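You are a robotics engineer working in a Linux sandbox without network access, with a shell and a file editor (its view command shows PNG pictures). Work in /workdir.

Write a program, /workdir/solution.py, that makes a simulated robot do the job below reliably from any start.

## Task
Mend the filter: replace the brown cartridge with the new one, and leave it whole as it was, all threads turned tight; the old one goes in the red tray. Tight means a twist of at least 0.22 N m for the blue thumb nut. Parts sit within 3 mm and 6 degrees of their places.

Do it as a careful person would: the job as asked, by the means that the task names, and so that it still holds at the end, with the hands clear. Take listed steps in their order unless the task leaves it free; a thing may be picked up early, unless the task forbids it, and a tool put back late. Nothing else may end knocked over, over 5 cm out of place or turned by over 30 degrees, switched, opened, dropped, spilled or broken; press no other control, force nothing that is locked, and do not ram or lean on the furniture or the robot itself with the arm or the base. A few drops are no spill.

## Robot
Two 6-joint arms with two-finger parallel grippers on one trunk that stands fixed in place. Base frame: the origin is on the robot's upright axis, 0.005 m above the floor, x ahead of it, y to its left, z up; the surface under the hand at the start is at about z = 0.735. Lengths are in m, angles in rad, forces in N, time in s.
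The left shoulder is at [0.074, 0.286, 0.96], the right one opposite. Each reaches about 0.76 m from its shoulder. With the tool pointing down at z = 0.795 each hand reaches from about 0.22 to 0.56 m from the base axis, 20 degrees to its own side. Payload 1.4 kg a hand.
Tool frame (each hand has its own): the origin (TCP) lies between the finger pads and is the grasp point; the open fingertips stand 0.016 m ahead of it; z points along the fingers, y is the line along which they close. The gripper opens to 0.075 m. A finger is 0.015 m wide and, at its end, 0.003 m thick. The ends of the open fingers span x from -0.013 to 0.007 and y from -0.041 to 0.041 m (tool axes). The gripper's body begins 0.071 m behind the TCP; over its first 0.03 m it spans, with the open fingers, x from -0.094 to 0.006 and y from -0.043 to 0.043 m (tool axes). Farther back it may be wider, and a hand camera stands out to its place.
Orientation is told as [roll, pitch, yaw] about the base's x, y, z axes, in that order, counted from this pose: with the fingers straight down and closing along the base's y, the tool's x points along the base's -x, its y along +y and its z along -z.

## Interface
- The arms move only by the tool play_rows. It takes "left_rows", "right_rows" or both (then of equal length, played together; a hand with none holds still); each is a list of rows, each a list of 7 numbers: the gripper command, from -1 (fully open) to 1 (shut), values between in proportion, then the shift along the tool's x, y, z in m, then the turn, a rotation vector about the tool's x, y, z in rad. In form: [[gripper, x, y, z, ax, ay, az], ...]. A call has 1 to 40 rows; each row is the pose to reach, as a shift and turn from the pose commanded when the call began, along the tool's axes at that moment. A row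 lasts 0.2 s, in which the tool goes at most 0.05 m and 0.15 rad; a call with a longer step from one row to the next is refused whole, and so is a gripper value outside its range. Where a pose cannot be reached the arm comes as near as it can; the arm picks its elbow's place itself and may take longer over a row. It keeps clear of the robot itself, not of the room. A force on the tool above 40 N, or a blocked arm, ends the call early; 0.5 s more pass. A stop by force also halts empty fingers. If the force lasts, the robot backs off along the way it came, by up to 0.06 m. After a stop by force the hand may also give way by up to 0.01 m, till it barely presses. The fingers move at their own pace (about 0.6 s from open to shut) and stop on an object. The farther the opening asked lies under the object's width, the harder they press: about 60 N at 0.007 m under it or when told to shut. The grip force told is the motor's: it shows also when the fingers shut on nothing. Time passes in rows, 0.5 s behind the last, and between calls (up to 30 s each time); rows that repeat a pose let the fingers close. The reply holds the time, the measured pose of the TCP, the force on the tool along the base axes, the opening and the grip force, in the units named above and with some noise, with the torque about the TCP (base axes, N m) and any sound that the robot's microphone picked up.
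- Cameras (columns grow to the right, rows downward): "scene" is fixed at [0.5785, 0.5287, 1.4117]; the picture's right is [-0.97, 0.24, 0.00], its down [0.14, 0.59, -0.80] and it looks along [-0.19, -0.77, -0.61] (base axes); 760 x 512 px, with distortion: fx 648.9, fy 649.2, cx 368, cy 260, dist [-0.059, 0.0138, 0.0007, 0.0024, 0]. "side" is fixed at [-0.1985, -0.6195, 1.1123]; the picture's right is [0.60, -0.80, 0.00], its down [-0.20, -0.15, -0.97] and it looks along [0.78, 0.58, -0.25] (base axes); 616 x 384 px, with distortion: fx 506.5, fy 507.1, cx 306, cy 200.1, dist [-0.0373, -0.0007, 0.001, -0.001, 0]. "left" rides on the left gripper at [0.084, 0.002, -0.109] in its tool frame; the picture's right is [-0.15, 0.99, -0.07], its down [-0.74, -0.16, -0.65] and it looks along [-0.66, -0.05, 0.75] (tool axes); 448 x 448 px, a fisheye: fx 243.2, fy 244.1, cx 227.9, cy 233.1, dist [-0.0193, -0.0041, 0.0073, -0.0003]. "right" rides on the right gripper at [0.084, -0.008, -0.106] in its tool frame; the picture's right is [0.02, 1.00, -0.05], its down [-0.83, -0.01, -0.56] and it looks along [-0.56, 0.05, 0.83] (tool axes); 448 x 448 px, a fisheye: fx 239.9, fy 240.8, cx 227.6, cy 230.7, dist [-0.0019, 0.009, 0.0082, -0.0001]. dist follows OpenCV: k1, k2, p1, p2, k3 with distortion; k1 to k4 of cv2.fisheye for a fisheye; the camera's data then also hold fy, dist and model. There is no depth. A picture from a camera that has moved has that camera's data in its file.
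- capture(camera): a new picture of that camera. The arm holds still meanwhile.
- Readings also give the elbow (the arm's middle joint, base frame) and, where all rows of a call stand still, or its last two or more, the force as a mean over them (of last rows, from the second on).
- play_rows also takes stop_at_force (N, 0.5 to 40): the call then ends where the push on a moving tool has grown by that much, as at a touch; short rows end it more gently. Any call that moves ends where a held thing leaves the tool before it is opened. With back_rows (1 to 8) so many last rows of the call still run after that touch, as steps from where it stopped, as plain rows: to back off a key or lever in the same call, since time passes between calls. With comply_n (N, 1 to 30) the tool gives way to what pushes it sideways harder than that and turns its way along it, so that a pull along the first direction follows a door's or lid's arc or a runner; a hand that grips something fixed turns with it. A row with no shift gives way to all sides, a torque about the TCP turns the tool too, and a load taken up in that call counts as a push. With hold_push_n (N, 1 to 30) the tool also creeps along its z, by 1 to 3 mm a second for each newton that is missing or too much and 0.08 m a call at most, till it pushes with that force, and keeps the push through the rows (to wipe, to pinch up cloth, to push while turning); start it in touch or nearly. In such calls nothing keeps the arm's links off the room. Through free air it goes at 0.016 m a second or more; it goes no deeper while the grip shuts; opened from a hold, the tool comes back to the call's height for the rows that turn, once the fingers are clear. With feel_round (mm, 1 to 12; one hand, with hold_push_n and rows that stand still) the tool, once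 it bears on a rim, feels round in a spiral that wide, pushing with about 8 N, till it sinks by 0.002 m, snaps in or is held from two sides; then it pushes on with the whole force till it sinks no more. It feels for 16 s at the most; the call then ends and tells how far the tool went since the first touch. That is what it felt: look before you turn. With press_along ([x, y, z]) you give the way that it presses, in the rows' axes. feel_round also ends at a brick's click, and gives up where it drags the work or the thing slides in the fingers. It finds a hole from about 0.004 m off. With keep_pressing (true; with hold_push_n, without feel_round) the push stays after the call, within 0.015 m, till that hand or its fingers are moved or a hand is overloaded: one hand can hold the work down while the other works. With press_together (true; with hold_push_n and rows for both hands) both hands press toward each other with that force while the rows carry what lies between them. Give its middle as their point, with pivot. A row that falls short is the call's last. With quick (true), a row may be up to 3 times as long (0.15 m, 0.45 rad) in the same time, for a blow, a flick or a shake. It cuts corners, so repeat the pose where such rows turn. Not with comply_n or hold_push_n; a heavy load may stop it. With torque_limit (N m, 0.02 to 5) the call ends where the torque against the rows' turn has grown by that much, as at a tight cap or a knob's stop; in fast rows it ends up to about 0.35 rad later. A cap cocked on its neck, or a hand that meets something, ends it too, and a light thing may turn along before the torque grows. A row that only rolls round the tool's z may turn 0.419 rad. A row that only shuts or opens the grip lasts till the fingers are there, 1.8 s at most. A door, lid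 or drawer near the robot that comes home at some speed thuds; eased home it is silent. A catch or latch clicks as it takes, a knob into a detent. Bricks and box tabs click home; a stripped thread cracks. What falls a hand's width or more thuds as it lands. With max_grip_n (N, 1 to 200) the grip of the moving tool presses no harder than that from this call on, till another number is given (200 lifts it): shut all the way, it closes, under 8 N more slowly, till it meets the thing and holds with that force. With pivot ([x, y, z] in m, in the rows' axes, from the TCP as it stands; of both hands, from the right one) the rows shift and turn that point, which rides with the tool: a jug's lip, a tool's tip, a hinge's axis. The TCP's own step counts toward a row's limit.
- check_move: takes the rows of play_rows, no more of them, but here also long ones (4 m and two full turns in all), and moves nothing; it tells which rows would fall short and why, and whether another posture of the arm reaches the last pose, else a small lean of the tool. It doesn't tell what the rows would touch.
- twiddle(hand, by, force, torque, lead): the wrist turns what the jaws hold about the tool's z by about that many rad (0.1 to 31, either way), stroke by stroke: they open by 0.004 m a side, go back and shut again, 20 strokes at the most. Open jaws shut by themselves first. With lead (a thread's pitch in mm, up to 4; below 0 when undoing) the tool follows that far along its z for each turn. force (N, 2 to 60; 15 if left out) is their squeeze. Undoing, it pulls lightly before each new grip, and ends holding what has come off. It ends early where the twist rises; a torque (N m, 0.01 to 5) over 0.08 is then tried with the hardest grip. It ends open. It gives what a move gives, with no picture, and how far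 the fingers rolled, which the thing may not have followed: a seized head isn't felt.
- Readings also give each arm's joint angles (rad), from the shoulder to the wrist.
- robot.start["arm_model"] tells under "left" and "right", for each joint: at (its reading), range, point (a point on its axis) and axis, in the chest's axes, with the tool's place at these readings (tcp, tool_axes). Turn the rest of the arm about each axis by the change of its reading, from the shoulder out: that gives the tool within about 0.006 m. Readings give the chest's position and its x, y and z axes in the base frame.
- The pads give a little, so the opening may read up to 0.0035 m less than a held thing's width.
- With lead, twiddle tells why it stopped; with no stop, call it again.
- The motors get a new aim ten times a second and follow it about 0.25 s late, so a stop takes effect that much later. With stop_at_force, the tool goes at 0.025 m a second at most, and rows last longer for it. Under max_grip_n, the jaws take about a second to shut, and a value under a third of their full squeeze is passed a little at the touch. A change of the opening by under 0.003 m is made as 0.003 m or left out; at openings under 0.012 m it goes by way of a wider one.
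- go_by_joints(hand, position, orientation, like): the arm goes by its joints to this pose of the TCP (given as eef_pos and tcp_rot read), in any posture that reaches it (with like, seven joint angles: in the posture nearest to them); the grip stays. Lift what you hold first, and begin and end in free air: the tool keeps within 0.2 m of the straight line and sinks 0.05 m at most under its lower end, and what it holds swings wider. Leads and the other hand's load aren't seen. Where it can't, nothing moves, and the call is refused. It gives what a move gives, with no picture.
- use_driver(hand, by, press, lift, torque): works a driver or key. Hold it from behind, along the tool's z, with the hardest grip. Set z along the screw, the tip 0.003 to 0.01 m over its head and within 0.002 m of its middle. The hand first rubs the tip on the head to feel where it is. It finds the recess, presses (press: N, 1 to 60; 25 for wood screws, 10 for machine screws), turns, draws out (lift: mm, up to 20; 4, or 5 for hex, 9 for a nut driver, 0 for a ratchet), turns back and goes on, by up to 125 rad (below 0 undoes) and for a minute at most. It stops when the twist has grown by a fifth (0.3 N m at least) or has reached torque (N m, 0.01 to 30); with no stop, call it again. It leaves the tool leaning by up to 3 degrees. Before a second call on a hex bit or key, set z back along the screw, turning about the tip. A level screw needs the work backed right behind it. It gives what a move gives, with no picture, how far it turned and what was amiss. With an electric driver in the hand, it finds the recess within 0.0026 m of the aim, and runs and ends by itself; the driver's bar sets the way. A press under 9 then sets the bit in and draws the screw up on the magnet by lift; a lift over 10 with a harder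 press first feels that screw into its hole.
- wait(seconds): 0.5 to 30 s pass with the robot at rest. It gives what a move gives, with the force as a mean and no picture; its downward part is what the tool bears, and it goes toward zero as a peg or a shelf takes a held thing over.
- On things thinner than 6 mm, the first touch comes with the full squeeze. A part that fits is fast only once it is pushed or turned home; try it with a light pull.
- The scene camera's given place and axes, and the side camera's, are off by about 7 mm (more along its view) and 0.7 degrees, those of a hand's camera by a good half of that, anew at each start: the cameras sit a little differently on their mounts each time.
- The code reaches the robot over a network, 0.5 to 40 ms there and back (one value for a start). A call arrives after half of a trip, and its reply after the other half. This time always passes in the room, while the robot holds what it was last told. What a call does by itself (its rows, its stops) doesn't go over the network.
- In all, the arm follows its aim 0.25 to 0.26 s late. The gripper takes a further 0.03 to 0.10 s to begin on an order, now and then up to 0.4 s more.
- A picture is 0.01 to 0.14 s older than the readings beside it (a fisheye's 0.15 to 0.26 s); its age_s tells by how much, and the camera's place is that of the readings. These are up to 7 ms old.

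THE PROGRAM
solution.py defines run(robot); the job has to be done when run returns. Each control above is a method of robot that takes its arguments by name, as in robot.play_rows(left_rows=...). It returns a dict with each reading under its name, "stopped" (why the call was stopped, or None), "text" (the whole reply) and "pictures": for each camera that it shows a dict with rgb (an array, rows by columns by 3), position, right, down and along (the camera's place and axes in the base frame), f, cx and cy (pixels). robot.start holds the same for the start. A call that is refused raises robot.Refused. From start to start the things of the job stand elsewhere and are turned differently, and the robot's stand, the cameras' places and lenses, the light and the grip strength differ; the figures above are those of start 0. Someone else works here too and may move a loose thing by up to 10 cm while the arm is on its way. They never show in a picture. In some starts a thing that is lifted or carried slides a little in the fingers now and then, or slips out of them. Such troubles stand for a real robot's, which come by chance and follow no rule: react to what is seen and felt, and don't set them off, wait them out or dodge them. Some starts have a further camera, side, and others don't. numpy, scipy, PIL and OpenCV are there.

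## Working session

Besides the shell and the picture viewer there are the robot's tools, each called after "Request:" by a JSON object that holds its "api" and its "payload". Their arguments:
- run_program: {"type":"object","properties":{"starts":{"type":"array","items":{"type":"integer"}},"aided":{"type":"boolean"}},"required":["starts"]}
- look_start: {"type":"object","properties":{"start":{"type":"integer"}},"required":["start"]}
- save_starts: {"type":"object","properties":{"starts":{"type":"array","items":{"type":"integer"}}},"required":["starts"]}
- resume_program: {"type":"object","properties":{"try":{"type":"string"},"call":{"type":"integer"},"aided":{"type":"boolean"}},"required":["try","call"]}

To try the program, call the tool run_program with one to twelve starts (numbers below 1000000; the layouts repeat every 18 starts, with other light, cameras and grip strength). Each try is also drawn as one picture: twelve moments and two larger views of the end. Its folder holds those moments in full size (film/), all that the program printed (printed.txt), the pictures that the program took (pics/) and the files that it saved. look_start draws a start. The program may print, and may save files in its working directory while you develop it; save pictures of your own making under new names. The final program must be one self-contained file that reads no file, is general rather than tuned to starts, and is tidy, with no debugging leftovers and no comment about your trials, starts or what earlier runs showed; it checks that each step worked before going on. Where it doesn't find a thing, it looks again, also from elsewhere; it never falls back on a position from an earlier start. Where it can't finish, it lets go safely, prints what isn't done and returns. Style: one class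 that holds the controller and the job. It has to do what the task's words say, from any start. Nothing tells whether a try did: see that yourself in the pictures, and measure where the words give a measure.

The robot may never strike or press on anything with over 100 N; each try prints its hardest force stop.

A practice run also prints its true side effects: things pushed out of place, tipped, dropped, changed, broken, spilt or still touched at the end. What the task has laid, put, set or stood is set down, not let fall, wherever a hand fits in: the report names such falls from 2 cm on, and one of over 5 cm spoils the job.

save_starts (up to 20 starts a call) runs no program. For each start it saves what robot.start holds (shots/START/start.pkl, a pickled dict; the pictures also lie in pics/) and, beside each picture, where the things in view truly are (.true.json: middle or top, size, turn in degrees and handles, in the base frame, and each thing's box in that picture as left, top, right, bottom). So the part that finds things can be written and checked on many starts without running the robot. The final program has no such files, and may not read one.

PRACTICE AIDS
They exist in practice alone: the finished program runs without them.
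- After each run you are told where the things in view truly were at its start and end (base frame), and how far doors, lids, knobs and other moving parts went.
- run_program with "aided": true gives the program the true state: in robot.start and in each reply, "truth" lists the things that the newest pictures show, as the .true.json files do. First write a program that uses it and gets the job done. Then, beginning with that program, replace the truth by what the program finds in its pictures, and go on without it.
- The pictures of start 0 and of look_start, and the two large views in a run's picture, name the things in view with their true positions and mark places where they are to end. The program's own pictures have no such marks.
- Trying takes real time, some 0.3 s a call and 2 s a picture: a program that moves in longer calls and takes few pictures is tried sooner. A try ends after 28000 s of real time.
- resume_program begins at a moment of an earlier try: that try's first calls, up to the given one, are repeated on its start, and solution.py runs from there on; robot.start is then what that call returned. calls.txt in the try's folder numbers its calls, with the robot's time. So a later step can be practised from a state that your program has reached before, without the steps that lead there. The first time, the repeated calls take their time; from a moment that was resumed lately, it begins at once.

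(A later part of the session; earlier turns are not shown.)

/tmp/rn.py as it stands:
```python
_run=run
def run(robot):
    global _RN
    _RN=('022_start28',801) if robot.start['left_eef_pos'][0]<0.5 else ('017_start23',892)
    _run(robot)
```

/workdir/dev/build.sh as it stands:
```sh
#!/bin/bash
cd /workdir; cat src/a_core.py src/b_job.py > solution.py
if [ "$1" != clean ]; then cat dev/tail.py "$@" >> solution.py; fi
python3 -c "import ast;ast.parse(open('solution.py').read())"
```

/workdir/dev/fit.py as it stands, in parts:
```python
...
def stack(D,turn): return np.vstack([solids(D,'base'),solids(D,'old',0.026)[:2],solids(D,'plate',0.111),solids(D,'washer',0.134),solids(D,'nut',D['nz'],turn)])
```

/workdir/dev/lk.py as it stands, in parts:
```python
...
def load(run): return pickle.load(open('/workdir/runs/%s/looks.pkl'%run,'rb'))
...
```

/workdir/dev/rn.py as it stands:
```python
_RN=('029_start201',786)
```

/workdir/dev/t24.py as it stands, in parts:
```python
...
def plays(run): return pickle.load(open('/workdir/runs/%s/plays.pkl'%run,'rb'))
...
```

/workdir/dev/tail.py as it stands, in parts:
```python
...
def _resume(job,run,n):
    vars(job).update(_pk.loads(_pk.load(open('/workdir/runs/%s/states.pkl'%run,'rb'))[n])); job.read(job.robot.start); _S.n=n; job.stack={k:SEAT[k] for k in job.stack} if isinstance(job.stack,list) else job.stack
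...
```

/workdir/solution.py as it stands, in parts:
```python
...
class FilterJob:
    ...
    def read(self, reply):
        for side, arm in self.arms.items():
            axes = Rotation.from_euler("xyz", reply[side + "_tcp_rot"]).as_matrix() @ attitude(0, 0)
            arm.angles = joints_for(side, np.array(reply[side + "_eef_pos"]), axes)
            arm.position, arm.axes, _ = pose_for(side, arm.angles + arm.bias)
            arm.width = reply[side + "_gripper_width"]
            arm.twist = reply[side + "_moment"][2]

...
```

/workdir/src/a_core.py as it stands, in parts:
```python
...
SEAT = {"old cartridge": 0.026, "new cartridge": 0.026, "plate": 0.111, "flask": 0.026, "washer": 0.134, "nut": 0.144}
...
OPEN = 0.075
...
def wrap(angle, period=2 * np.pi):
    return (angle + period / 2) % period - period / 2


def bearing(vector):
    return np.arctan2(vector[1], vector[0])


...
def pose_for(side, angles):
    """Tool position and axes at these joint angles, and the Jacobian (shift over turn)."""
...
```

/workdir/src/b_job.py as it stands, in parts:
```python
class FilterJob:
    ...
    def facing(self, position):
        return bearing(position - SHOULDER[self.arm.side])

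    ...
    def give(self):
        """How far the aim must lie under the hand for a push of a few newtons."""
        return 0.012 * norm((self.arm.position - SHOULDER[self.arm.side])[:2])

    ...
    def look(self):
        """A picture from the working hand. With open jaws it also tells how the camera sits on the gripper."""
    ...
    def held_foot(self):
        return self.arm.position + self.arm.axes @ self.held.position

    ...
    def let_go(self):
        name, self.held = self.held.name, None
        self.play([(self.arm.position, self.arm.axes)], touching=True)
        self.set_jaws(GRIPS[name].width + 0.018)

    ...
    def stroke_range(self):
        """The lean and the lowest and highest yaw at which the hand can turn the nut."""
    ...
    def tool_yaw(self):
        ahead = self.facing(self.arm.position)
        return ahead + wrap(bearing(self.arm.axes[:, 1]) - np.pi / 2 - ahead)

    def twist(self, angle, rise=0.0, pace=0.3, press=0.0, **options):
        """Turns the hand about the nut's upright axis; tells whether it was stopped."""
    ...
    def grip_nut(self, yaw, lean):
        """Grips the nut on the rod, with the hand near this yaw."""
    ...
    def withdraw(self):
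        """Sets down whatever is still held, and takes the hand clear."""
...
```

Request:
{"api": "run_program", "payload": {"starts": [300,301,302,303,304,305,306,307,308,309,310,311]}}

```text
start 300: the program ran to its end; ended at 898 s after 792 calls; force stops 0; side effects: none; picture: runs/034_start300/film.png
truly, at the start (base frame, m): white filter base middle [0.468, 0.324, 0.814], turned -120.0 degrees; new cartridge middle [0.562, 0.144, 0.779], turned 72.0 degrees; orange pressure plate middle [0.462, 0.34, 0.855], turned -120.0 degrees; clear flask middle [0.462, 0.34, 0.816], turned -120.0 degrees; black sealing washer middle [0.462, 0.34, 0.875], turned -120.0 degrees; blue thumb nut middle [0.462, 0.34, 0.894], turned 71.0 degrees; brown cartridge middle [0.462, 0.34, 0.805], turned -120.0 degrees; scrap top [0.466, -0.189, 0.74], turned -77.0 degrees; red tray middle [0.466, -0.189, 0.75], turned -77.0 degrees; binder clip middle [0.249, 0.144, 0.745], turned -42.0 degrees
truly, at the end (base frame, m): white filter base middle [0.465, 0.321, 0.814], turned -123.0 degrees; new cartridge middle [0.461, 0.338, 0.805], turned 152.0 degrees; orange pressure plate middle [0.461, 0.337, 0.855], turned -124.0 degrees; clear flask middle [0.462, 0.337, 0.816], turned -121.0 degrees; black sealing washer middle [0.461, 0.337, 0.875], turned -123.0 degrees; blue thumb nut middle [0.461, 0.337, 0.893], turned 24.0 degrees; brown cartridge middle [0.474, -0.205, 0.783], turned -147.0 degrees; scrap top [0.466, -0.189, 0.74], turned -77.0 degrees
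The filter is mended and the old cartridge is in the tray.

start 301: the program ran to its end; ended at 989 s after 860 calls; force stops 0; side effects: none; picture: runs/034_start301/film.png
truly, at the start (base frame, m): white filter base middle [0.49, 0.226, 0.809], turned -23.0 degrees; new cartridge middle [0.501, 0.426, 0.774], turned 177.0 degrees; orange pressure plate middle [0.475, 0.219, 0.85], turned -23.0 degrees; clear flask middle [0.475, 0.219, 0.811], turned -23.0 degrees; black sealing washer middle [0.475, 0.219, 0.87], turned -23.0 degrees; blue thumb nut middle [0.475, 0.219, 0.888], turned 124.0 degrees; brown cartridge middle [0.475, 0.219, 0.8], turned -23.0 degrees; scrap top [0.489, -0.186, 0.735], turned -107.0 degrees; red tray middle [0.489, -0.186, 0.745], turned -107.0 degrees; binder clip middle [0.258, 0.129, 0.74], turned -40.0 degrees
truly, at the end (base frame, m): white filter base middle [0.49, 0.226, 0.809], turned -23.0 degrees; new cartridge middle [0.476, 0.219, 0.8], turned 178.0 degrees; orange pressure plate middle [0.475, 0.219, 0.85], turned -15.0 degrees; clear flask middle [0.476, 0.218, 0.811], turned -22.0 degrees; black sealing washer middle [0.476, 0.219, 0.87], turned -22.0 degrees; blue thumb nut middle [0.475, 0.219, 0.888], turned -14.0 degrees; brown cartridge middle [0.504, -0.199, 0.778], turned -60.0 degrees; scrap top [0.489, -0.186, 0.735], turned -107.0 degrees
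The filter is mended and the old cartridge is in the tray.

start 302: the program ran to its end; ended at 1233 s after 1095 calls; force stops 0; side effects: none; picture: runs/034_start302/film.png
truly, at the start (base frame, m): white filter base middle [0.476, -0.073, 0.81], turned -108.0 degrees; new cartridge middle [0.644, -0.12, 0.775], turned 65.0 degrees; orange pressure plate middle [0.467, -0.059, 0.851], turned -108.0 degrees; clear flask middle [0.467, -0.059, 0.812], turned -108.0 degrees; black sealing washer middle [0.467, -0.059, 0.871], turned -108.0 degrees; blue thumb nut middle [0.467, -0.059, 0.889], turned -108.0 degrees; brown cartridge middle [0.467, -0.059, 0.801], turned -108.0 degrees; scrap top [0.333, -0.501, 0.736], turned -142.0 degrees; binder clip middle [0.304, -0.059, 0.741], turned -62.0 degrees; red tray middle [0.333, -0.501, 0.746], turned -142.0 degrees
truly, at the end (base frame, m): white filter base middle [0.476, -0.074, 0.81], turned -108.0 degrees; new cartridge middle [0.468, -0.059, 0.801], turned -2.0 degrees; orange pressure plate middle [0.467, -0.059, 0.851], turned -104.0 degrees; clear flask middle [0.468, -0.059, 0.812], turned -104.0 degrees; black sealing washer middle [0.468, -0.059, 0.871], turned -104.0 degrees; blue thumb nut middle [0.468, -0.059, 0.889], turned -35.0 degrees; brown cartridge middle [0.337, -0.501, 0.779], turned -126.0 degrees; scrap top [0.333, -0.501, 0.736], turned -142.0 degrees; red tray middle [0.333, -0.501, 0.746], turned -142.0 degrees
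The filter is mended and the old cartridge is in the tray.

start 303: the program ran to its end; ended at 1005 s after 858 calls; force stops 0; side effects: none; picture: runs/034_start303/film.png
truly, at the start (base frame, m): white filter base middle [0.438, 0.169, 0.812], turned -94.0 degrees; new cartridge middle [0.606, 0.346, 0.777], turned 91.0 degrees; orange pressure plate middle [0.426, 0.18, 0.853], turned -94.0 degrees; clear flask middle [0.426, 0.18, 0.814], turned -94.0 degrees; black sealing washer middle [0.426, 0.18, 0.873], turned -94.0 degrees; blue thumb nut middle [0.426, 0.18, 0.891], turned -94.0 degrees; brown cartridge middle [0.426, 0.18, 0.803], turned -94.0 degrees; scrap top [0.596, -0.157, 0.738], turned -74.0 degrees; binder clip middle [0.266, 0.108, 0.743], turned -50.0 degrees; red tray middle [0.596, -0.157, 0.748], turned -74.0 degrees
truly, at the end (base frame, m): white filter base middle [0.438, 0.169, 0.812], turned -95.0 degrees; new cartridge middle [0.427, 0.18, 0.803], turned 68.0 degrees; orange pressure plate middle [0.426, 0.181, 0.853], turned -92.0 degrees; clear flask middle [0.425, 0.181, 0.814], turned -95.0 degrees; black sealing washer middle [0.426, 0.181, 0.873], turned -95.0 degrees; blue thumb nut middle [0.426, 0.181, 0.891], turned 55.0 degrees; brown cartridge middle [0.605, -0.158, 0.781], turned -80.0 degrees; scrap top [0.596, -0.157, 0.738], turned -74.0 degrees
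The filter is mended and the old cartridge is in the tray.

start 304: the program ran to its end; ended at 916 s after 816 calls; force stops 0; side effects: none; picture: runs/034_start304/film.png
truly, at the start (base frame, m): white filter base middle [0.46, 0.177, 0.82], turned -75.0 degrees; new cartridge middle [0.409, 0.416, 0.785], turned -160.0 degrees; orange pressure plate middle [0.445, 0.184, 0.862], turned -75.0 degrees; clear flask middle [0.445, 0.184, 0.823], turned -75.0 degrees; black sealing washer middle [0.445, 0.184, 0.882], turned -75.0 degrees; blue thumb nut middle [0.445, 0.184, 0.901], turned -49.0 degrees; brown cartridge middle [0.445, 0.184, 0.811], turned -75.0 degrees; scrap top [0.546, -0.155, 0.747], turned -99.0 degrees; binder clip middle [0.264, 0.268, 0.751], turned -79.0 degrees; red tray middle [0.546, -0.155, 0.757], turned -99.0 degrees
truly, at the end (base frame, m): white filter base middle [0.46, 0.177, 0.82], turned -76.0 degrees; new cartridge middle [0.445, 0.185, 0.811], turned 152.0 degrees; orange pressure plate middle [0.444, 0.185, 0.862], turned -76.0 degrees; clear flask middle [0.445, 0.184, 0.823], turned -75.0 degrees; black sealing washer middle [0.445, 0.184, 0.882], turned -79.0 degrees; blue thumb nut middle [0.445, 0.185, 0.9], turned 177.0 degrees; brown cartridge middle [0.566, -0.171, 0.789], turned -103.0 degrees; scrap top [0.546, -0.155, 0.747], turned -99.0 degrees; binder clip middle [0.264, 0.268, 0.751], turned -79.0 degrees
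The filter is mended and the old cartridge is in the tray.

start 305: the program ran to its end; ended at 970 s after 841 calls; force stops 0; side effects: none; picture: runs/034_start305/film.png
truly, at the start (base frame, m): white filter base middle [0.433, 0.431, 0.811], turned -129.0 degrees; new cartridge middle [0.45, 0.591, 0.776], turned 88.0 degrees; orange pressure plate middle [0.43, 0.447, 0.853], turned -129.0 degrees; clear flask middle [0.43, 0.447, 0.814], turned -129.0 degrees; black sealing washer middle [0.43, 0.447, 0.873], turned -129.0 degrees; blue thumb nut middle [0.43, 0.447, 0.891], turned 2.0 degrees; brown cartridge middle [0.43, 0.447, 0.802], turned -129.0 degrees; scrap top [0.436, 0.209, 0.738], turned -103.0 degrees; red tray middle [0.436, 0.209, 0.748], turned -103.0 degrees; binder clip middle [0.211, 0.193, 0.742], turned -77.0 degrees
truly, at the end (base frame, m): white filter base middle [0.433, 0.431, 0.811], turned -129.0 degrees; new cartridge middle [0.43, 0.448, 0.802], turned 102.0 degrees; orange pressure plate middle [0.43, 0.447, 0.853], turned -136.0 degrees; clear flask middle [0.43, 0.448, 0.814], turned -129.0 degrees; black sealing washer middle [0.43, 0.447, 0.873], turned -160.0 degrees; blue thumb nut middle [0.43, 0.447, 0.891], turned -24.0 degrees; brown cartridge middle [0.437, 0.208, 0.78], turned 166.0 degrees; scrap top [0.436, 0.209, 0.738], turned -103.0 degrees
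The filter is mended and the old cartridge is in the tray.

start 306: the program ran to its end; ended at 1156 s after 1037 calls; force stops 0; side effects: none; picture: runs/034_start306/film.png
truly, at the start (base frame, m): white filter base middle [0.466, -0.036, 0.813], turned -116.0 degrees; new cartridge middle [0.63, -0.037, 0.778], turned 57.0 degrees; orange pressure plate middle [0.459, -0.021, 0.854], turned -116.0 degrees; clear flask middle [0.459, -0.021, 0.815], turned -116.0 degrees; black sealing washer middle [0.459, -0.021, 0.874], turned -116.0 degrees; blue thumb nut middle [0.459, -0.021, 0.893], turned -18.0 degrees; brown cartridge middle [0.459, -0.021, 0.804], turned -116.0 degrees; scrap top [0.389, -0.24, 0.739], turned 79.0 degrees; binder clip middle [0.255, -0.085, 0.744], turned -87.0 degrees; red tray middle [0.389, -0.24, 0.749], turned 79.0 degrees
truly, at the end (base frame, m): white filter base middle [0.467, -0.037, 0.813], turned -115.0 degrees; new cartridge middle [0.461, -0.021, 0.804], turned -25.0 degrees; orange pressure plate middle [0.459, -0.022, 0.854], turned -113.0 degrees; clear flask middle [0.46, -0.021, 0.815], turned -105.0 degrees; black sealing washer middle [0.46, -0.021, 0.874], turned -110.0 degrees; blue thumb nut middle [0.46, -0.021, 0.892], turned -43.0 degrees; brown cartridge middle [0.394, -0.242, 0.782], turned 171.0 degrees; scrap top [0.389, -0.24, 0.739], turned 79.0 degrees; red tray middle [0.389, -0.24, 0.749], turned 79.0 degrees
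The filter is mended and the old cartridge is in the tray.

start 307: the program ran to its end; ended at 966 s after 853 calls; force stops 0; side effects: none; picture: runs/034_start307/film.png
truly, at the start (base frame, m): white filter base middle [0.384, 0.216, 0.815], turned -77.0 degrees; new cartridge middle [0.407, 0.353, 0.78], turned -118.0 degrees; orange pressure plate middle [0.369, 0.224, 0.857], turned -77.0 degrees; clear flask middle [0.369, 0.224, 0.818], turned -77.0 degrees; black sealing washer middle [0.369, 0.224, 0.877], turned -77.0 degrees; blue thumb nut middle [0.369, 0.224, 0.895], turned 134.0 degrees; brown cartridge middle [0.369, 0.224, 0.806], turned -77.0 degrees; scrap top [0.502, -0.17, 0.742], turned -93.0 degrees; red tray middle [0.502, -0.17, 0.752], turned -93.0 degrees; binder clip middle [0.21, 0.104, 0.746], turned -48.0 degrees
truly, at the end (base frame, m): white filter base middle [0.384, 0.216, 0.815], turned -77.0 degrees; new cartridge middle [0.37, 0.224, 0.806], turned -153.0 degrees; orange pressure plate middle [0.369, 0.224, 0.857], turned -60.0 degrees; clear flask middle [0.368, 0.224, 0.818], turned -77.0 degrees; black sealing washer middle [0.369, 0.224, 0.877], turned -80.0 degrees; blue thumb nut middle [0.369, 0.224, 0.895], turned -59.0 degrees; brown cartridge middle [0.513, -0.186, 0.784], turned -110.0 degrees; scrap top [0.503, -0.17, 0.742], turned -93.0 degrees
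The filter is mended and the old cartridge is in the tray.

start 308: the program ran to its end; ended at 1268 s after 1136 calls; force stops 0; side effects: none; picture: runs/034_start308/film.png
truly, at the start (base frame, m): white filter base middle [0.452, 0.362, 0.808], turned -47.0 degrees; new cartridge middle [0.424, 0.575, 0.773], turned -60.0 degrees; orange pressure plate middle [0.435, 0.362, 0.849], turned -47.0 degrees; clear flask middle [0.435, 0.362, 0.81], turned -47.0 degrees; black sealing washer middle [0.435, 0.362, 0.869], turned -47.0 degrees; blue thumb nut middle [0.435, 0.362, 0.887], turned -47.0 degrees; brown cartridge middle [0.435, 0.362, 0.799], turned -47.0 degrees; scrap top [0.525, 0.159, 0.734], turned 41.0 degrees; binder clip middle [0.216, 0.202, 0.746], turned 158.0 degrees
truly, at the end (base frame, m): white filter base middle [0.452, 0.362, 0.808], turned -47.0 degrees; new cartridge middle [0.435, 0.362, 0.799], turned -89.0 degrees; orange pressure plate middle [0.434, 0.362, 0.849], turned -39.0 degrees; clear flask middle [0.436, 0.362, 0.81], turned -42.0 degrees; black sealing washer middle [0.435, 0.362, 0.869], turned -48.0 degrees; blue thumb nut middle [0.435, 0.362, 0.887], turned 84.0 degrees; brown cartridge middle [0.525, 0.158, 0.777], turned -114.0 degrees; scrap top [0.525, 0.159, 0.734], turned 41.0 degrees; binder clip middle [0.216, 0.202, 0.746], turned 158.0 degrees
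Trying again, because the flask does not go down the rod.
The filter is mended and the old cartridge is in the tray.

start 309: the program ran to its end; ended at 991 s after 881 calls; force stops 0; side effects: none; picture: runs/034_start309/film.png
truly, at the start (base frame, m): white filter base middle [0.529, 0.294, 0.811], turned -131.0 degrees; new cartridge middle [0.508, 0.426, 0.776], turned -22.0 degrees; orange pressure plate middle [0.526, 0.311, 0.852], turned -131.0 degrees; clear flask middle [0.526, 0.311, 0.813], turned -131.0 degrees; black sealing washer middle [0.526, 0.311, 0.872], turned -131.0 degrees; blue thumb nut middle [0.526, 0.311, 0.89], turned -131.0 degrees; brown cartridge middle [0.526, 0.311, 0.802], turned -131.0 degrees; scrap top [0.525, -0.111, 0.737], turned -104.0 degrees; red tray middle [0.525, -0.111, 0.747], turned -104.0 degrees; binder clip middle [0.181, 0.247, 0.742], turned -72.0 degrees
truly, at the end (base frame, m): white filter base middle [0.524, 0.29, 0.811], turned -136.0 degrees; new cartridge middle [0.524, 0.306, 0.802], turned -90.0 degrees; orange pressure plate middle [0.523, 0.306, 0.852], turned -126.0 degrees; clear flask middle [0.524, 0.306, 0.813], turned -134.0 degrees; black sealing washer middle [0.523, 0.306, 0.872], turned -140.0 degrees; blue thumb nut middle [0.523, 0.306, 0.89], turned 3.0 degrees; brown cartridge middle [0.535, -0.121, 0.78], turned -145.0 degrees; scrap top [0.525, -0.111, 0.737], turned -104.0 degrees
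The filter is mended and the old cartridge is in the tray.

start 310: the program ran to its end; ended at 958 s after 858 calls; force stops 0; side effects: none; picture: runs/034_start310/film.png
truly, at the start (base frame, m): white filter base middle [0.461, 0.221, 0.817], turned 16.0 degrees; new cartridge middle [0.535, 0.464, 0.782], turned -100.0 degrees; orange pressure plate middle [0.454, 0.206, 0.858], turned 16.0 degrees; clear flask middle [0.454, 0.206, 0.819], turned 16.0 degrees; black sealing washer middle [0.454, 0.206, 0.878], turned 16.0 degrees; blue thumb nut middle [0.454, 0.206, 0.897], turned 154.0 degrees; brown cartridge middle [0.454, 0.206, 0.808], turned 16.0 degrees; scrap top [0.514, -0.124, 0.743], turned -83.0 degrees; red tray middle [0.514, -0.124, 0.753], turned -83.0 degrees; binder clip middle [0.169, 0.195, 0.748], turned -60.0 degrees; leaflet middle [0.71, 0.196, 0.872], turned -84.0 degrees
truly, at the end (base frame, m): white filter base middle [0.462, 0.221, 0.817], turned 15.0 degrees; new cartridge middle [0.455, 0.206, 0.808], turned -133.0 degrees; orange pressure plate middle [0.455, 0.206, 0.858], turned 19.0 degrees; clear flask middle [0.454, 0.205, 0.819], turned 15.0 degrees; black sealing washer middle [0.454, 0.206, 0.878], turned 17.0 degrees; blue thumb nut middle [0.454, 0.206, 0.896], turned 120.0 degrees; brown cartridge middle [0.525, -0.135, 0.786], turned -13.0 degrees; scrap top [0.514, -0.124, 0.743], turned -83.0 degrees
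Trying again, because the plate has slid in the fingers.
The filter is mended and the old cartridge is in the tray.

start 311: the program ran to its end; ended at 1218 s after 1137 calls; force stops 0; side effects: none; picture: runs/034_start311/film.png
truly, at the start (base frame, m): white filter base middle [0.571, 0.256, 0.815], turned -57.0 degrees; new cartridge middle [0.526, 0.53, 0.78], turned 145.0 degrees; orange pressure plate middle [0.555, 0.258, 0.856], turned -57.0 degrees; clear flask middle [0.555, 0.258, 0.817], turned -57.0 degrees; black sealing washer middle [0.555, 0.258, 0.876], turned -57.0 degrees; blue thumb nut middle [0.555, 0.258, 0.896], turned -116.0 degrees; brown cartridge middle [0.555, 0.258, 0.806], turned -57.0 degrees; scrap top [0.518, 0.052, 0.741], turned 75.0 degrees; binder clip middle [0.262, 0.211, 0.746], turned -93.0 degrees; red tray middle [0.518, 0.052, 0.751], turned 75.0 degrees
truly, at the end (base frame, m): white filter base middle [0.571, 0.255, 0.815], turned -56.0 degrees; new cartridge middle [0.555, 0.257, 0.806], turned 113.0 degrees; orange pressure plate middle [0.555, 0.257, 0.856], turned -54.0 degrees; clear flask middle [0.555, 0.258, 0.817], turned -59.0 degrees; black sealing washer middle [0.555, 0.257, 0.876], turned -60.0 degrees; blue thumb nut middle [0.554, 0.257, 0.894], turned -36.0 degrees; brown cartridge middle [0.523, 0.046, 0.784], turned -80.0 degrees; scrap top [0.518, 0.052, 0.741], turned 75.0 degrees; binder clip middle [0.262, 0.211, 0.746], turned -93.0 degrees
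Trying again, because the old cartridge slipped out of the fingers.
The filter is mended and the old cartridge is in the tray.
```

View /workdir/runs/034_start309/film.png

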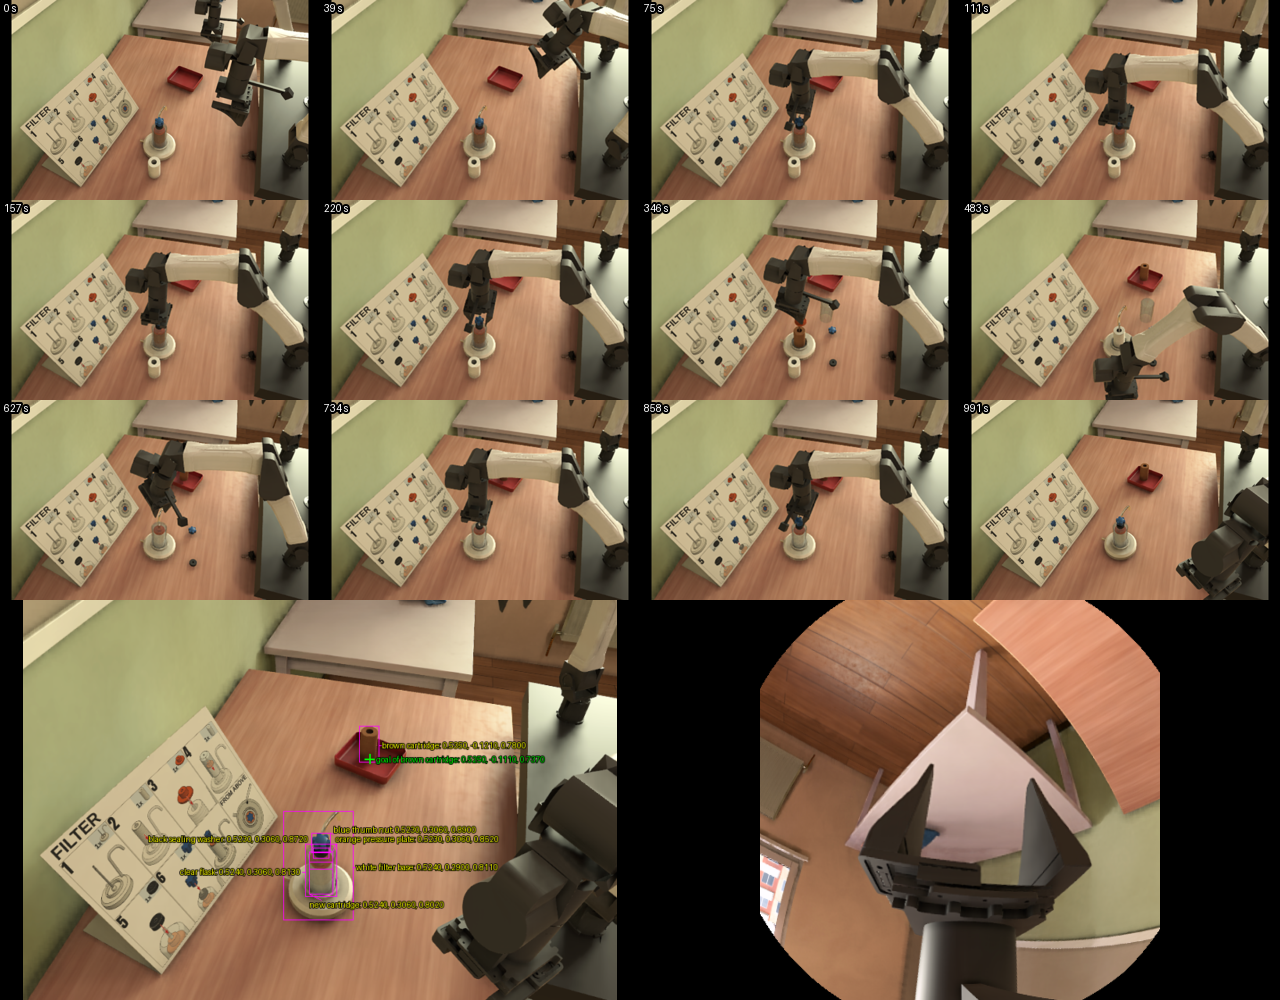

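```bash
cd /workdir && cp -r src src_v034 && cp solution.py src_v034/ && cat > dev/s31.py <<'E'
import re,sys,numpy as np,pickle
sys.path[:0]=['/workdir/src']
from a_core import *
for r in sys.argv[1:]:
    s=open('/workdir/runs/%s/dbg.txt'%r).read().split('\n'); T=[i for i,l in enumerate(s) if '> tighten' in l]
    P={p[0]:p for p in pickle.load(open('/workdir/runs/%s/plays.pkl'%r,'rb'))}
    print(r); o=None
    for t in T:
        row=[]
        for l in s[t:]:
            if '< tighten' in l: row.append('=> '+l.split()[-1]); break
            m=re.match(r'(\d+) .*\.play \d+ \[(\S+) (\S+) (\S+)\].* F \[(.*), (.*), (.*)\] Mz (\S+)',l)
            if m:
                v=np.array(list(map(float,m.groups()[1:]))); y=np.degrees(bearing(pose_for(P[int(m[1])][1],P[int(m[1])][4])[1][:,1]))
                if o is None: o=v
                if not row: y0=y
                row.append('%.0f:(%.1f,%.1f)F%.0f,%.0f,%.0f M%.0f'%((y0-y+180)%360-180,*(v-o)[:2],*v[3:6],v[6]*100))
        print('  ',' | '.join(row[-14:]))
E
python3 dev/s31.py 029_start200 029_start202 029_start205 029_start210 032_start223 032_start218 032_start212 032_start214
```

```text
029_start200
   8:(-0.1,-0.2)F1,-1,8 M16 | 10:(-0.1,-0.4)F3,-1,9 M15 | 12:(-0.1,0.2)F3,1,9 M20 | 13:(-0.1,0.7)F1,-2,8 M23 | 15:(-0.3,1.6)F0,-1,8 M24 | 17:(-0.3,1.7)F0,-1,10 M22 | 18:(-0.1,1.9)F0,-2,8 M26 | 19:(-0.2,1.7)F2,-2,9 M35 | 22:(-0.2,1.9)F1,-2,9 M27 | 24:(-0.1,1.9)F1,-2,9 M26 | 26:(-0.2,1.8)F3,-1,9 M36 | 29:(-1.2,-0.1)F2,-4,10 M40 | 33:(-2.4,-3.1)F2,-3,10 M39 | => 0.363
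029_start202
   10:(0.1,0.2)F2,-2,7 M17 | 12:(0.3,0.4)F2,-2,8 M12 | 13:(0.6,1.5)F2,-1,8 M24 | 15:(0.2,2.0)F2,-3,7 M29 | 18:(-0.7,1.2)F2,-4,8 M26 | 20:(-1.1,0.7)F2,-2,6 M18 | 23:(-0.8,0.4)F3,-3,8 M24 | 25:(-0.7,0.3)F2,-2,9 M27 | 27:(-0.7,0.2)F2,-3,9 M29 | 29:(-0.7,0.3)F3,-3,9 M32 | 31:(-1.0,-0.2)F3,-2,8 M35 | 33:(-1.9,-1.7)F2,-2,10 M32 | 36:(-3.4,-3.0)F2,-3,10 M37 | => 0.317
   0:(-7.0,-6.4)F3,1,10 M12 | 0:(-6.9,-6.6)F2,0,9 M29 | 1:(-6.9,-6.5)F-0,1,8 M36 | 1:(-6.9,-6.4)F1,1,8 M42 | 2:(-6.8,-6.3)F1,1,8 M49 | 2:(-6.8,-6.3)F0,1,7 M51 | => 0.443
029_start205
   2:(0.2,-0.4)F2,-0,7 M11 | 4:(0.1,-0.2)F3,-0,8 M10 | 5:(0.0,-0.1)F4,0,9 M16 | 7:(0.1,0.0)F4,-1,8 M14 | 8:(-0.1,1.6)F3,-0,8 M20 | 10:(-0.1,2.0)F3,-0,8 M18 | 11:(-0.1,2.1)F3,-1,6 M28 | 14:(-0.1,2.0)F4,-1,8 M19 | 16:(0.0,1.9)F2,-1,8 M20 | 18:(0.0,1.9)F3,-1,7 M24 | 20:(-0.3,0.9)F4,-1,7 M28 | 22:(-0.8,-0.2)F4,-2,7 M23 | 25:(-2.2,-2.3)F3,-2,8 M17 | => 0.210
   0:(-0.9,-7.3)F4,1,9 M19 | 1:(-0.9,-7.3)F1,1,9 M31 | 1:(-0.9,-7.3)F2,2,9 M36 | 2:(-1.1,-7.3)F2,1,9 M38 | 3:(-1.1,-7.2)F2,1,8 M42 | 4:(-1.1,-7.2)F3,0,8 M43 | 5:(-1.1,-7.1)F4,1,9 M43 | 6:(-1.2,-7.0)F2,1,8 M46 | => 0.400
029_start210
   11:(-0.4,1.3)F2,-2,7 M20 | 12:(-0.3,2.2)F2,-2,8 M26 | 13:(-0.3,2.3)F1,-2,7 M25 | 15:(-0.5,2.8)F-0,-2,10 M28 | 16:(-0.5,3.0)F1,-2,6 M28 | 17:(-0.5,3.0)F1,-2,8 M27 | 19:(-0.6,3.2)F1,-2,8 M27 | 20:(-0.6,3.3)F2,-2,8 M25 | 22:(-0.6,3.2)F2,-1,7 M28 | 24:(-0.5,3.3)F2,-2,8 M30 | 25:(-0.5,3.2)F2,-1,8 M39 | 27:(-0.8,2.7)F3,-2,9 M46 | 30:(-1.9,0.7)F3,-2,10 M39 | => 0.363
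032_start223
   7:(0.0,0.4)F2,-2,8 M16 | 9:(-0.1,0.8)F2,-0,7 M18 | 10:(-0.1,1.0)F2,-1,8 M21 | 11:(-0.5,2.4)F0,-2,7 M21 | 12:(-0.5,2.7)F2,-1,8 M22 | 13:(-0.5,2.6)F2,-1,7 M27 | 15:(-0.6,2.6)F0,0,7 M31 | 16:(-0.7,2.7)F2,-1,6 M23 | 18:(-0.6,2.9)F4,-1,7 M29 | 20:(-0.7,2.6)F4,-1,8 M29 | 22:(-1.0,2.1)F5,-1,8 M28 | 24:(-1.2,0.7)F3,-2,9 M27 | 26:(-1.9,-1.0)F4,-2,8 M22 | => 0.247
   0:(-1.5,-4.0)F3,1,8 M18 | 1:(-1.5,-4.0)F2,1,10 M34 | 1:(-1.5,-4.0)F1,0,10 M38 | 2:(-1.7,-3.9)F2,0,9 M40 | 3:(-1.7,-3.9)F6,2,10 M49 | 4:(-1.6,-3.7)F3,2,10 M49 | => 0.420
032_start218
   13:(0.3,1.4)F1,-1,8 M21 | 14:(0.5,2.1)F1,-2,6 M24 | 16:(0.5,2.6)F1,-1,8 M25 | 17:(0.3,2.6)F2,-1,8 M25 | 19:(0.5,2.6)F-1,-1,9 M20 | 20:(0.6,2.7)F-1,-2,9 M16 | 22:(0.6,2.7)F0,-2,8 M16 | 24:(0.6,2.7)F2,-1,8 M25 | 26:(0.8,2.8)F-0,-2,10 M26 | 28:(0.6,2.1)F2,-1,9 M33 | 29:(0.9,1.9)F3,-1,11 M48 | 31:(0.9,1.7)F0,-2,11 M41 | 34:(0.7,1.1)F0,-2,10 M43 | => 0.410
032_start212
   25:(-0.4,1.8)F2,1,7 M25 | 26:(-0.4,2.1)F4,2,8 M24 | 28:(-0.7,2.0)F-2,-2,6 M25 | 29:(-0.5,2.0)F1,1,7 M26 | 31:(-0.5,2.1)F0,0,7 M32 | 32:(-0.3,1.9)F0,1,4 M35 | 34:(0.2,1.9)F-1,-0,3 M41 | 36:(0.8,0.9)F-0,0,5 M35 | 37:(0.7,1.3)F-1,-0,4 M37 | 39:(0.5,2.1)F-1,-1,4 M30 | 41:(0.3,2.5)F-1,-1,3 M26 | 43:(0.4,2.6)F-1,-2,5 M29 | 45:(0.6,2.2)F-2,-2,4 M33 | => 0.347
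032_start214
   10:(0.0,0.2)F1,-2,7 M21 | 12:(0.2,1.0)F1,-2,8 M28 | 14:(0.4,1.6)F0,-2,7 M26 | 16:(0.5,2.1)F1,-2,8 M26 | 17:(0.4,2.0)F-2,-2,5 M25 | 18:(0.5,2.1)F-1,-2,8 M28 | 20:(0.6,2.2)F-1,0,8 M31 | 21:(0.5,2.2)F-0,-2,7 M36 | 23:(0.5,2.3)F0,-1,8 M39 | 25:(0.6,2.2)F-1,-1,8 M37 | 27:(0.5,2.3)F-0,-1,9 M24 | 29:(0.4,2.4)F-0,-2,8 M25 | 32:(0.4,2.4)F0,-2,8 M27 | => 0.333
```

```bash
cd /workdir && grep -nE "> (tighten|run_down|let_go|grip_nut)|< stroke" runs/029_start205/dbg.txt | tail -7 | cut -c1-100; grep -E "< stroke" runs/029_start205/dbg.txt | tail -1; cat > dev/x10.py <<'E'

def _rel(job):
    job.look(); t=_S.truth; return t['nut']['yaw']-t['filter']['yaw'], t['filter']['yaw']
def _main(job):
    R,N=_RN
    S=_pk.load(open('/workdir/runs/%s/states.pkl'%R,'rb')); _resume(job,R,max(k for k in S if k<=N)); _S.n=N
    job.held=None; job.arm.slack=np.zeros(6); job.stack['nut']=SEAT['nut']; job.places.pop('nut',None)
    job.arm.jaws=1-2*0.0477/OPEN
    lean,low,high=job.stroke_range(); ahead=job.facing(job.arm.position); out=[]
    job.grip_nut(ahead,lean); ref=_rel(job)[0]
    for start,firm in ((1.35,2.5),(0.3,2.5),(-0.6,2.5),(1.35,4.5),(0.3,4.5),(-0.6,4.5),(1.35,0.0),(0.3,0.0)):
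        job.let_go(); job.grip_nut(ahead-0.5,lean)
        job.twist(np.radians(52-wrap(_rel(job)[0]-ref,360)),pace=0.11,press=1.5*job.give())
        job.let_go(); job.grip_nut(ahead+start,lean); b0=_rel(job)[1]; m=0
        for i in range(45):
            job.twist(-0.05-0.1*m,pace=0.11,press=firm*job.give()); rep=_S.rep; m=max(m,job.arm.twist)
            lag=job.arm.slack.copy(); r,b=_rel(job); r=wrap(r-ref,360)
            out.append((start,firm,r,b-b0,job.tool_yaw()-ahead,rep['left_force'],rep['left_moment'],lag,job.arm.angles,job.held_foot()))
            if r<=0 or abs(b-b0)>=3 or job.tool_yaw()<low: break
        _pk.dump(out,open('exp.pkl','wb'))
    job.let_go(); job.withdraw()
E
n=$(grep -E "> let_go" runs/029_start205/dbg.txt | tail -1 | cut -d' ' -f1); echo "_RN=('029_start205',$((n+2)))" > dev/rn.py; cat dev/rn.py; dev/build.sh dev/x10.py dev/rn.py
```

```text
1378:774 886      > let_go
1382:776 888      > grip_nut 1.435 0.087
1406:787 903      > tighten -1.710 0.040 2.500
1450:801 916      > let_go
1454:803 918      > grip_nut 1.473 0.087
1478:814 929      > tighten -1.710 0.040 3.000
1504:822 936      > let_go
620 669     < stroke_range (0.087 -1.710 1.956)
_RN=('029_start205',824)
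```

```bash
cd /workdir && ls && cat dev/x10.py && cat dev/build.sh && md5sum solution.py src_v034/solution.py
```

```text
dev
pics
runs
shots
solution.py
src
src_v017
src_v022
src_v025
src_v028
src_v032
src_v034
start0

def _rel(job):
    job.look(); t=_S.truth; return t['nut']['yaw']-t['filter']['yaw'], t['filter']['yaw']
def _main(job):
    R,N=_RN
    S=_pk.load(open('/workdir/runs/%s/states.pkl'%R,'rb')); _resume(job,R,max(k for k in S if k<=N)); _S.n=N
    job.held=None; job.arm.slack=np.zeros(6); job.stack['nut']=SEAT['nut']; job.places.pop('nut',None)
    job.arm.jaws=1-2*0.0477/OPEN
    lean,low,high=job.stroke_range(); ahead=job.facing(job.arm.position); out=[]
    job.grip_nut(ahead,lean); ref=_rel(job)[0]
    for start,firm in ((1.35,2.5),(0.3,2.5),(-0.6,2.5),(1.35,4.5),(0.3,4.5),(-0.6,4.5),(1.35,0.0),(0.3,0.0)):
        job.let_go(); job.grip_nut(ahead-0.5,lean)
        job.twist(np.radians(52-wrap(_rel(job)[0]-ref,360)),pace=0.11,press=1.5*job.give())
        job.let_go(); job.grip_nut(ahead+start,lean); b0=_rel(job)[1]; m=0
        for i in range(45):
            job.twist(-0.05-0.1*m,pace=0.11,press=firm*job.give()); rep=_S.rep; m=max(m,job.arm.twist)
            lag=job.arm.slack.copy(); r,b=_rel(job); r=wrap(r-ref,360)
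            out.append((start,firm,r,b-b0,job.tool_yaw()-ahead,rep['left_force'],rep['left_moment'],lag,job.arm.angles,job.held_foot()))
            if r<=0 or abs(b-b0)>=3 or job.tool_yaw()<low: break
        _pk.dump(out,open('exp.pkl','wb'))
    job.let_go(); job.withdraw()
#!/bin/bash
cd /workdir; cat src/a_core.py src/b_job.py > solution.py
if [ "$1" != clean ]; then cat dev/tail.py "$@" >> solution.py; fi
python3 -c "import ast;ast.parse(open('solution.py').read())"
61e8780fac8dede204a46cdc6ae24786  solution.py
ea6d123c5022112872c514d58feb29ee  src_v034/solution.py
```

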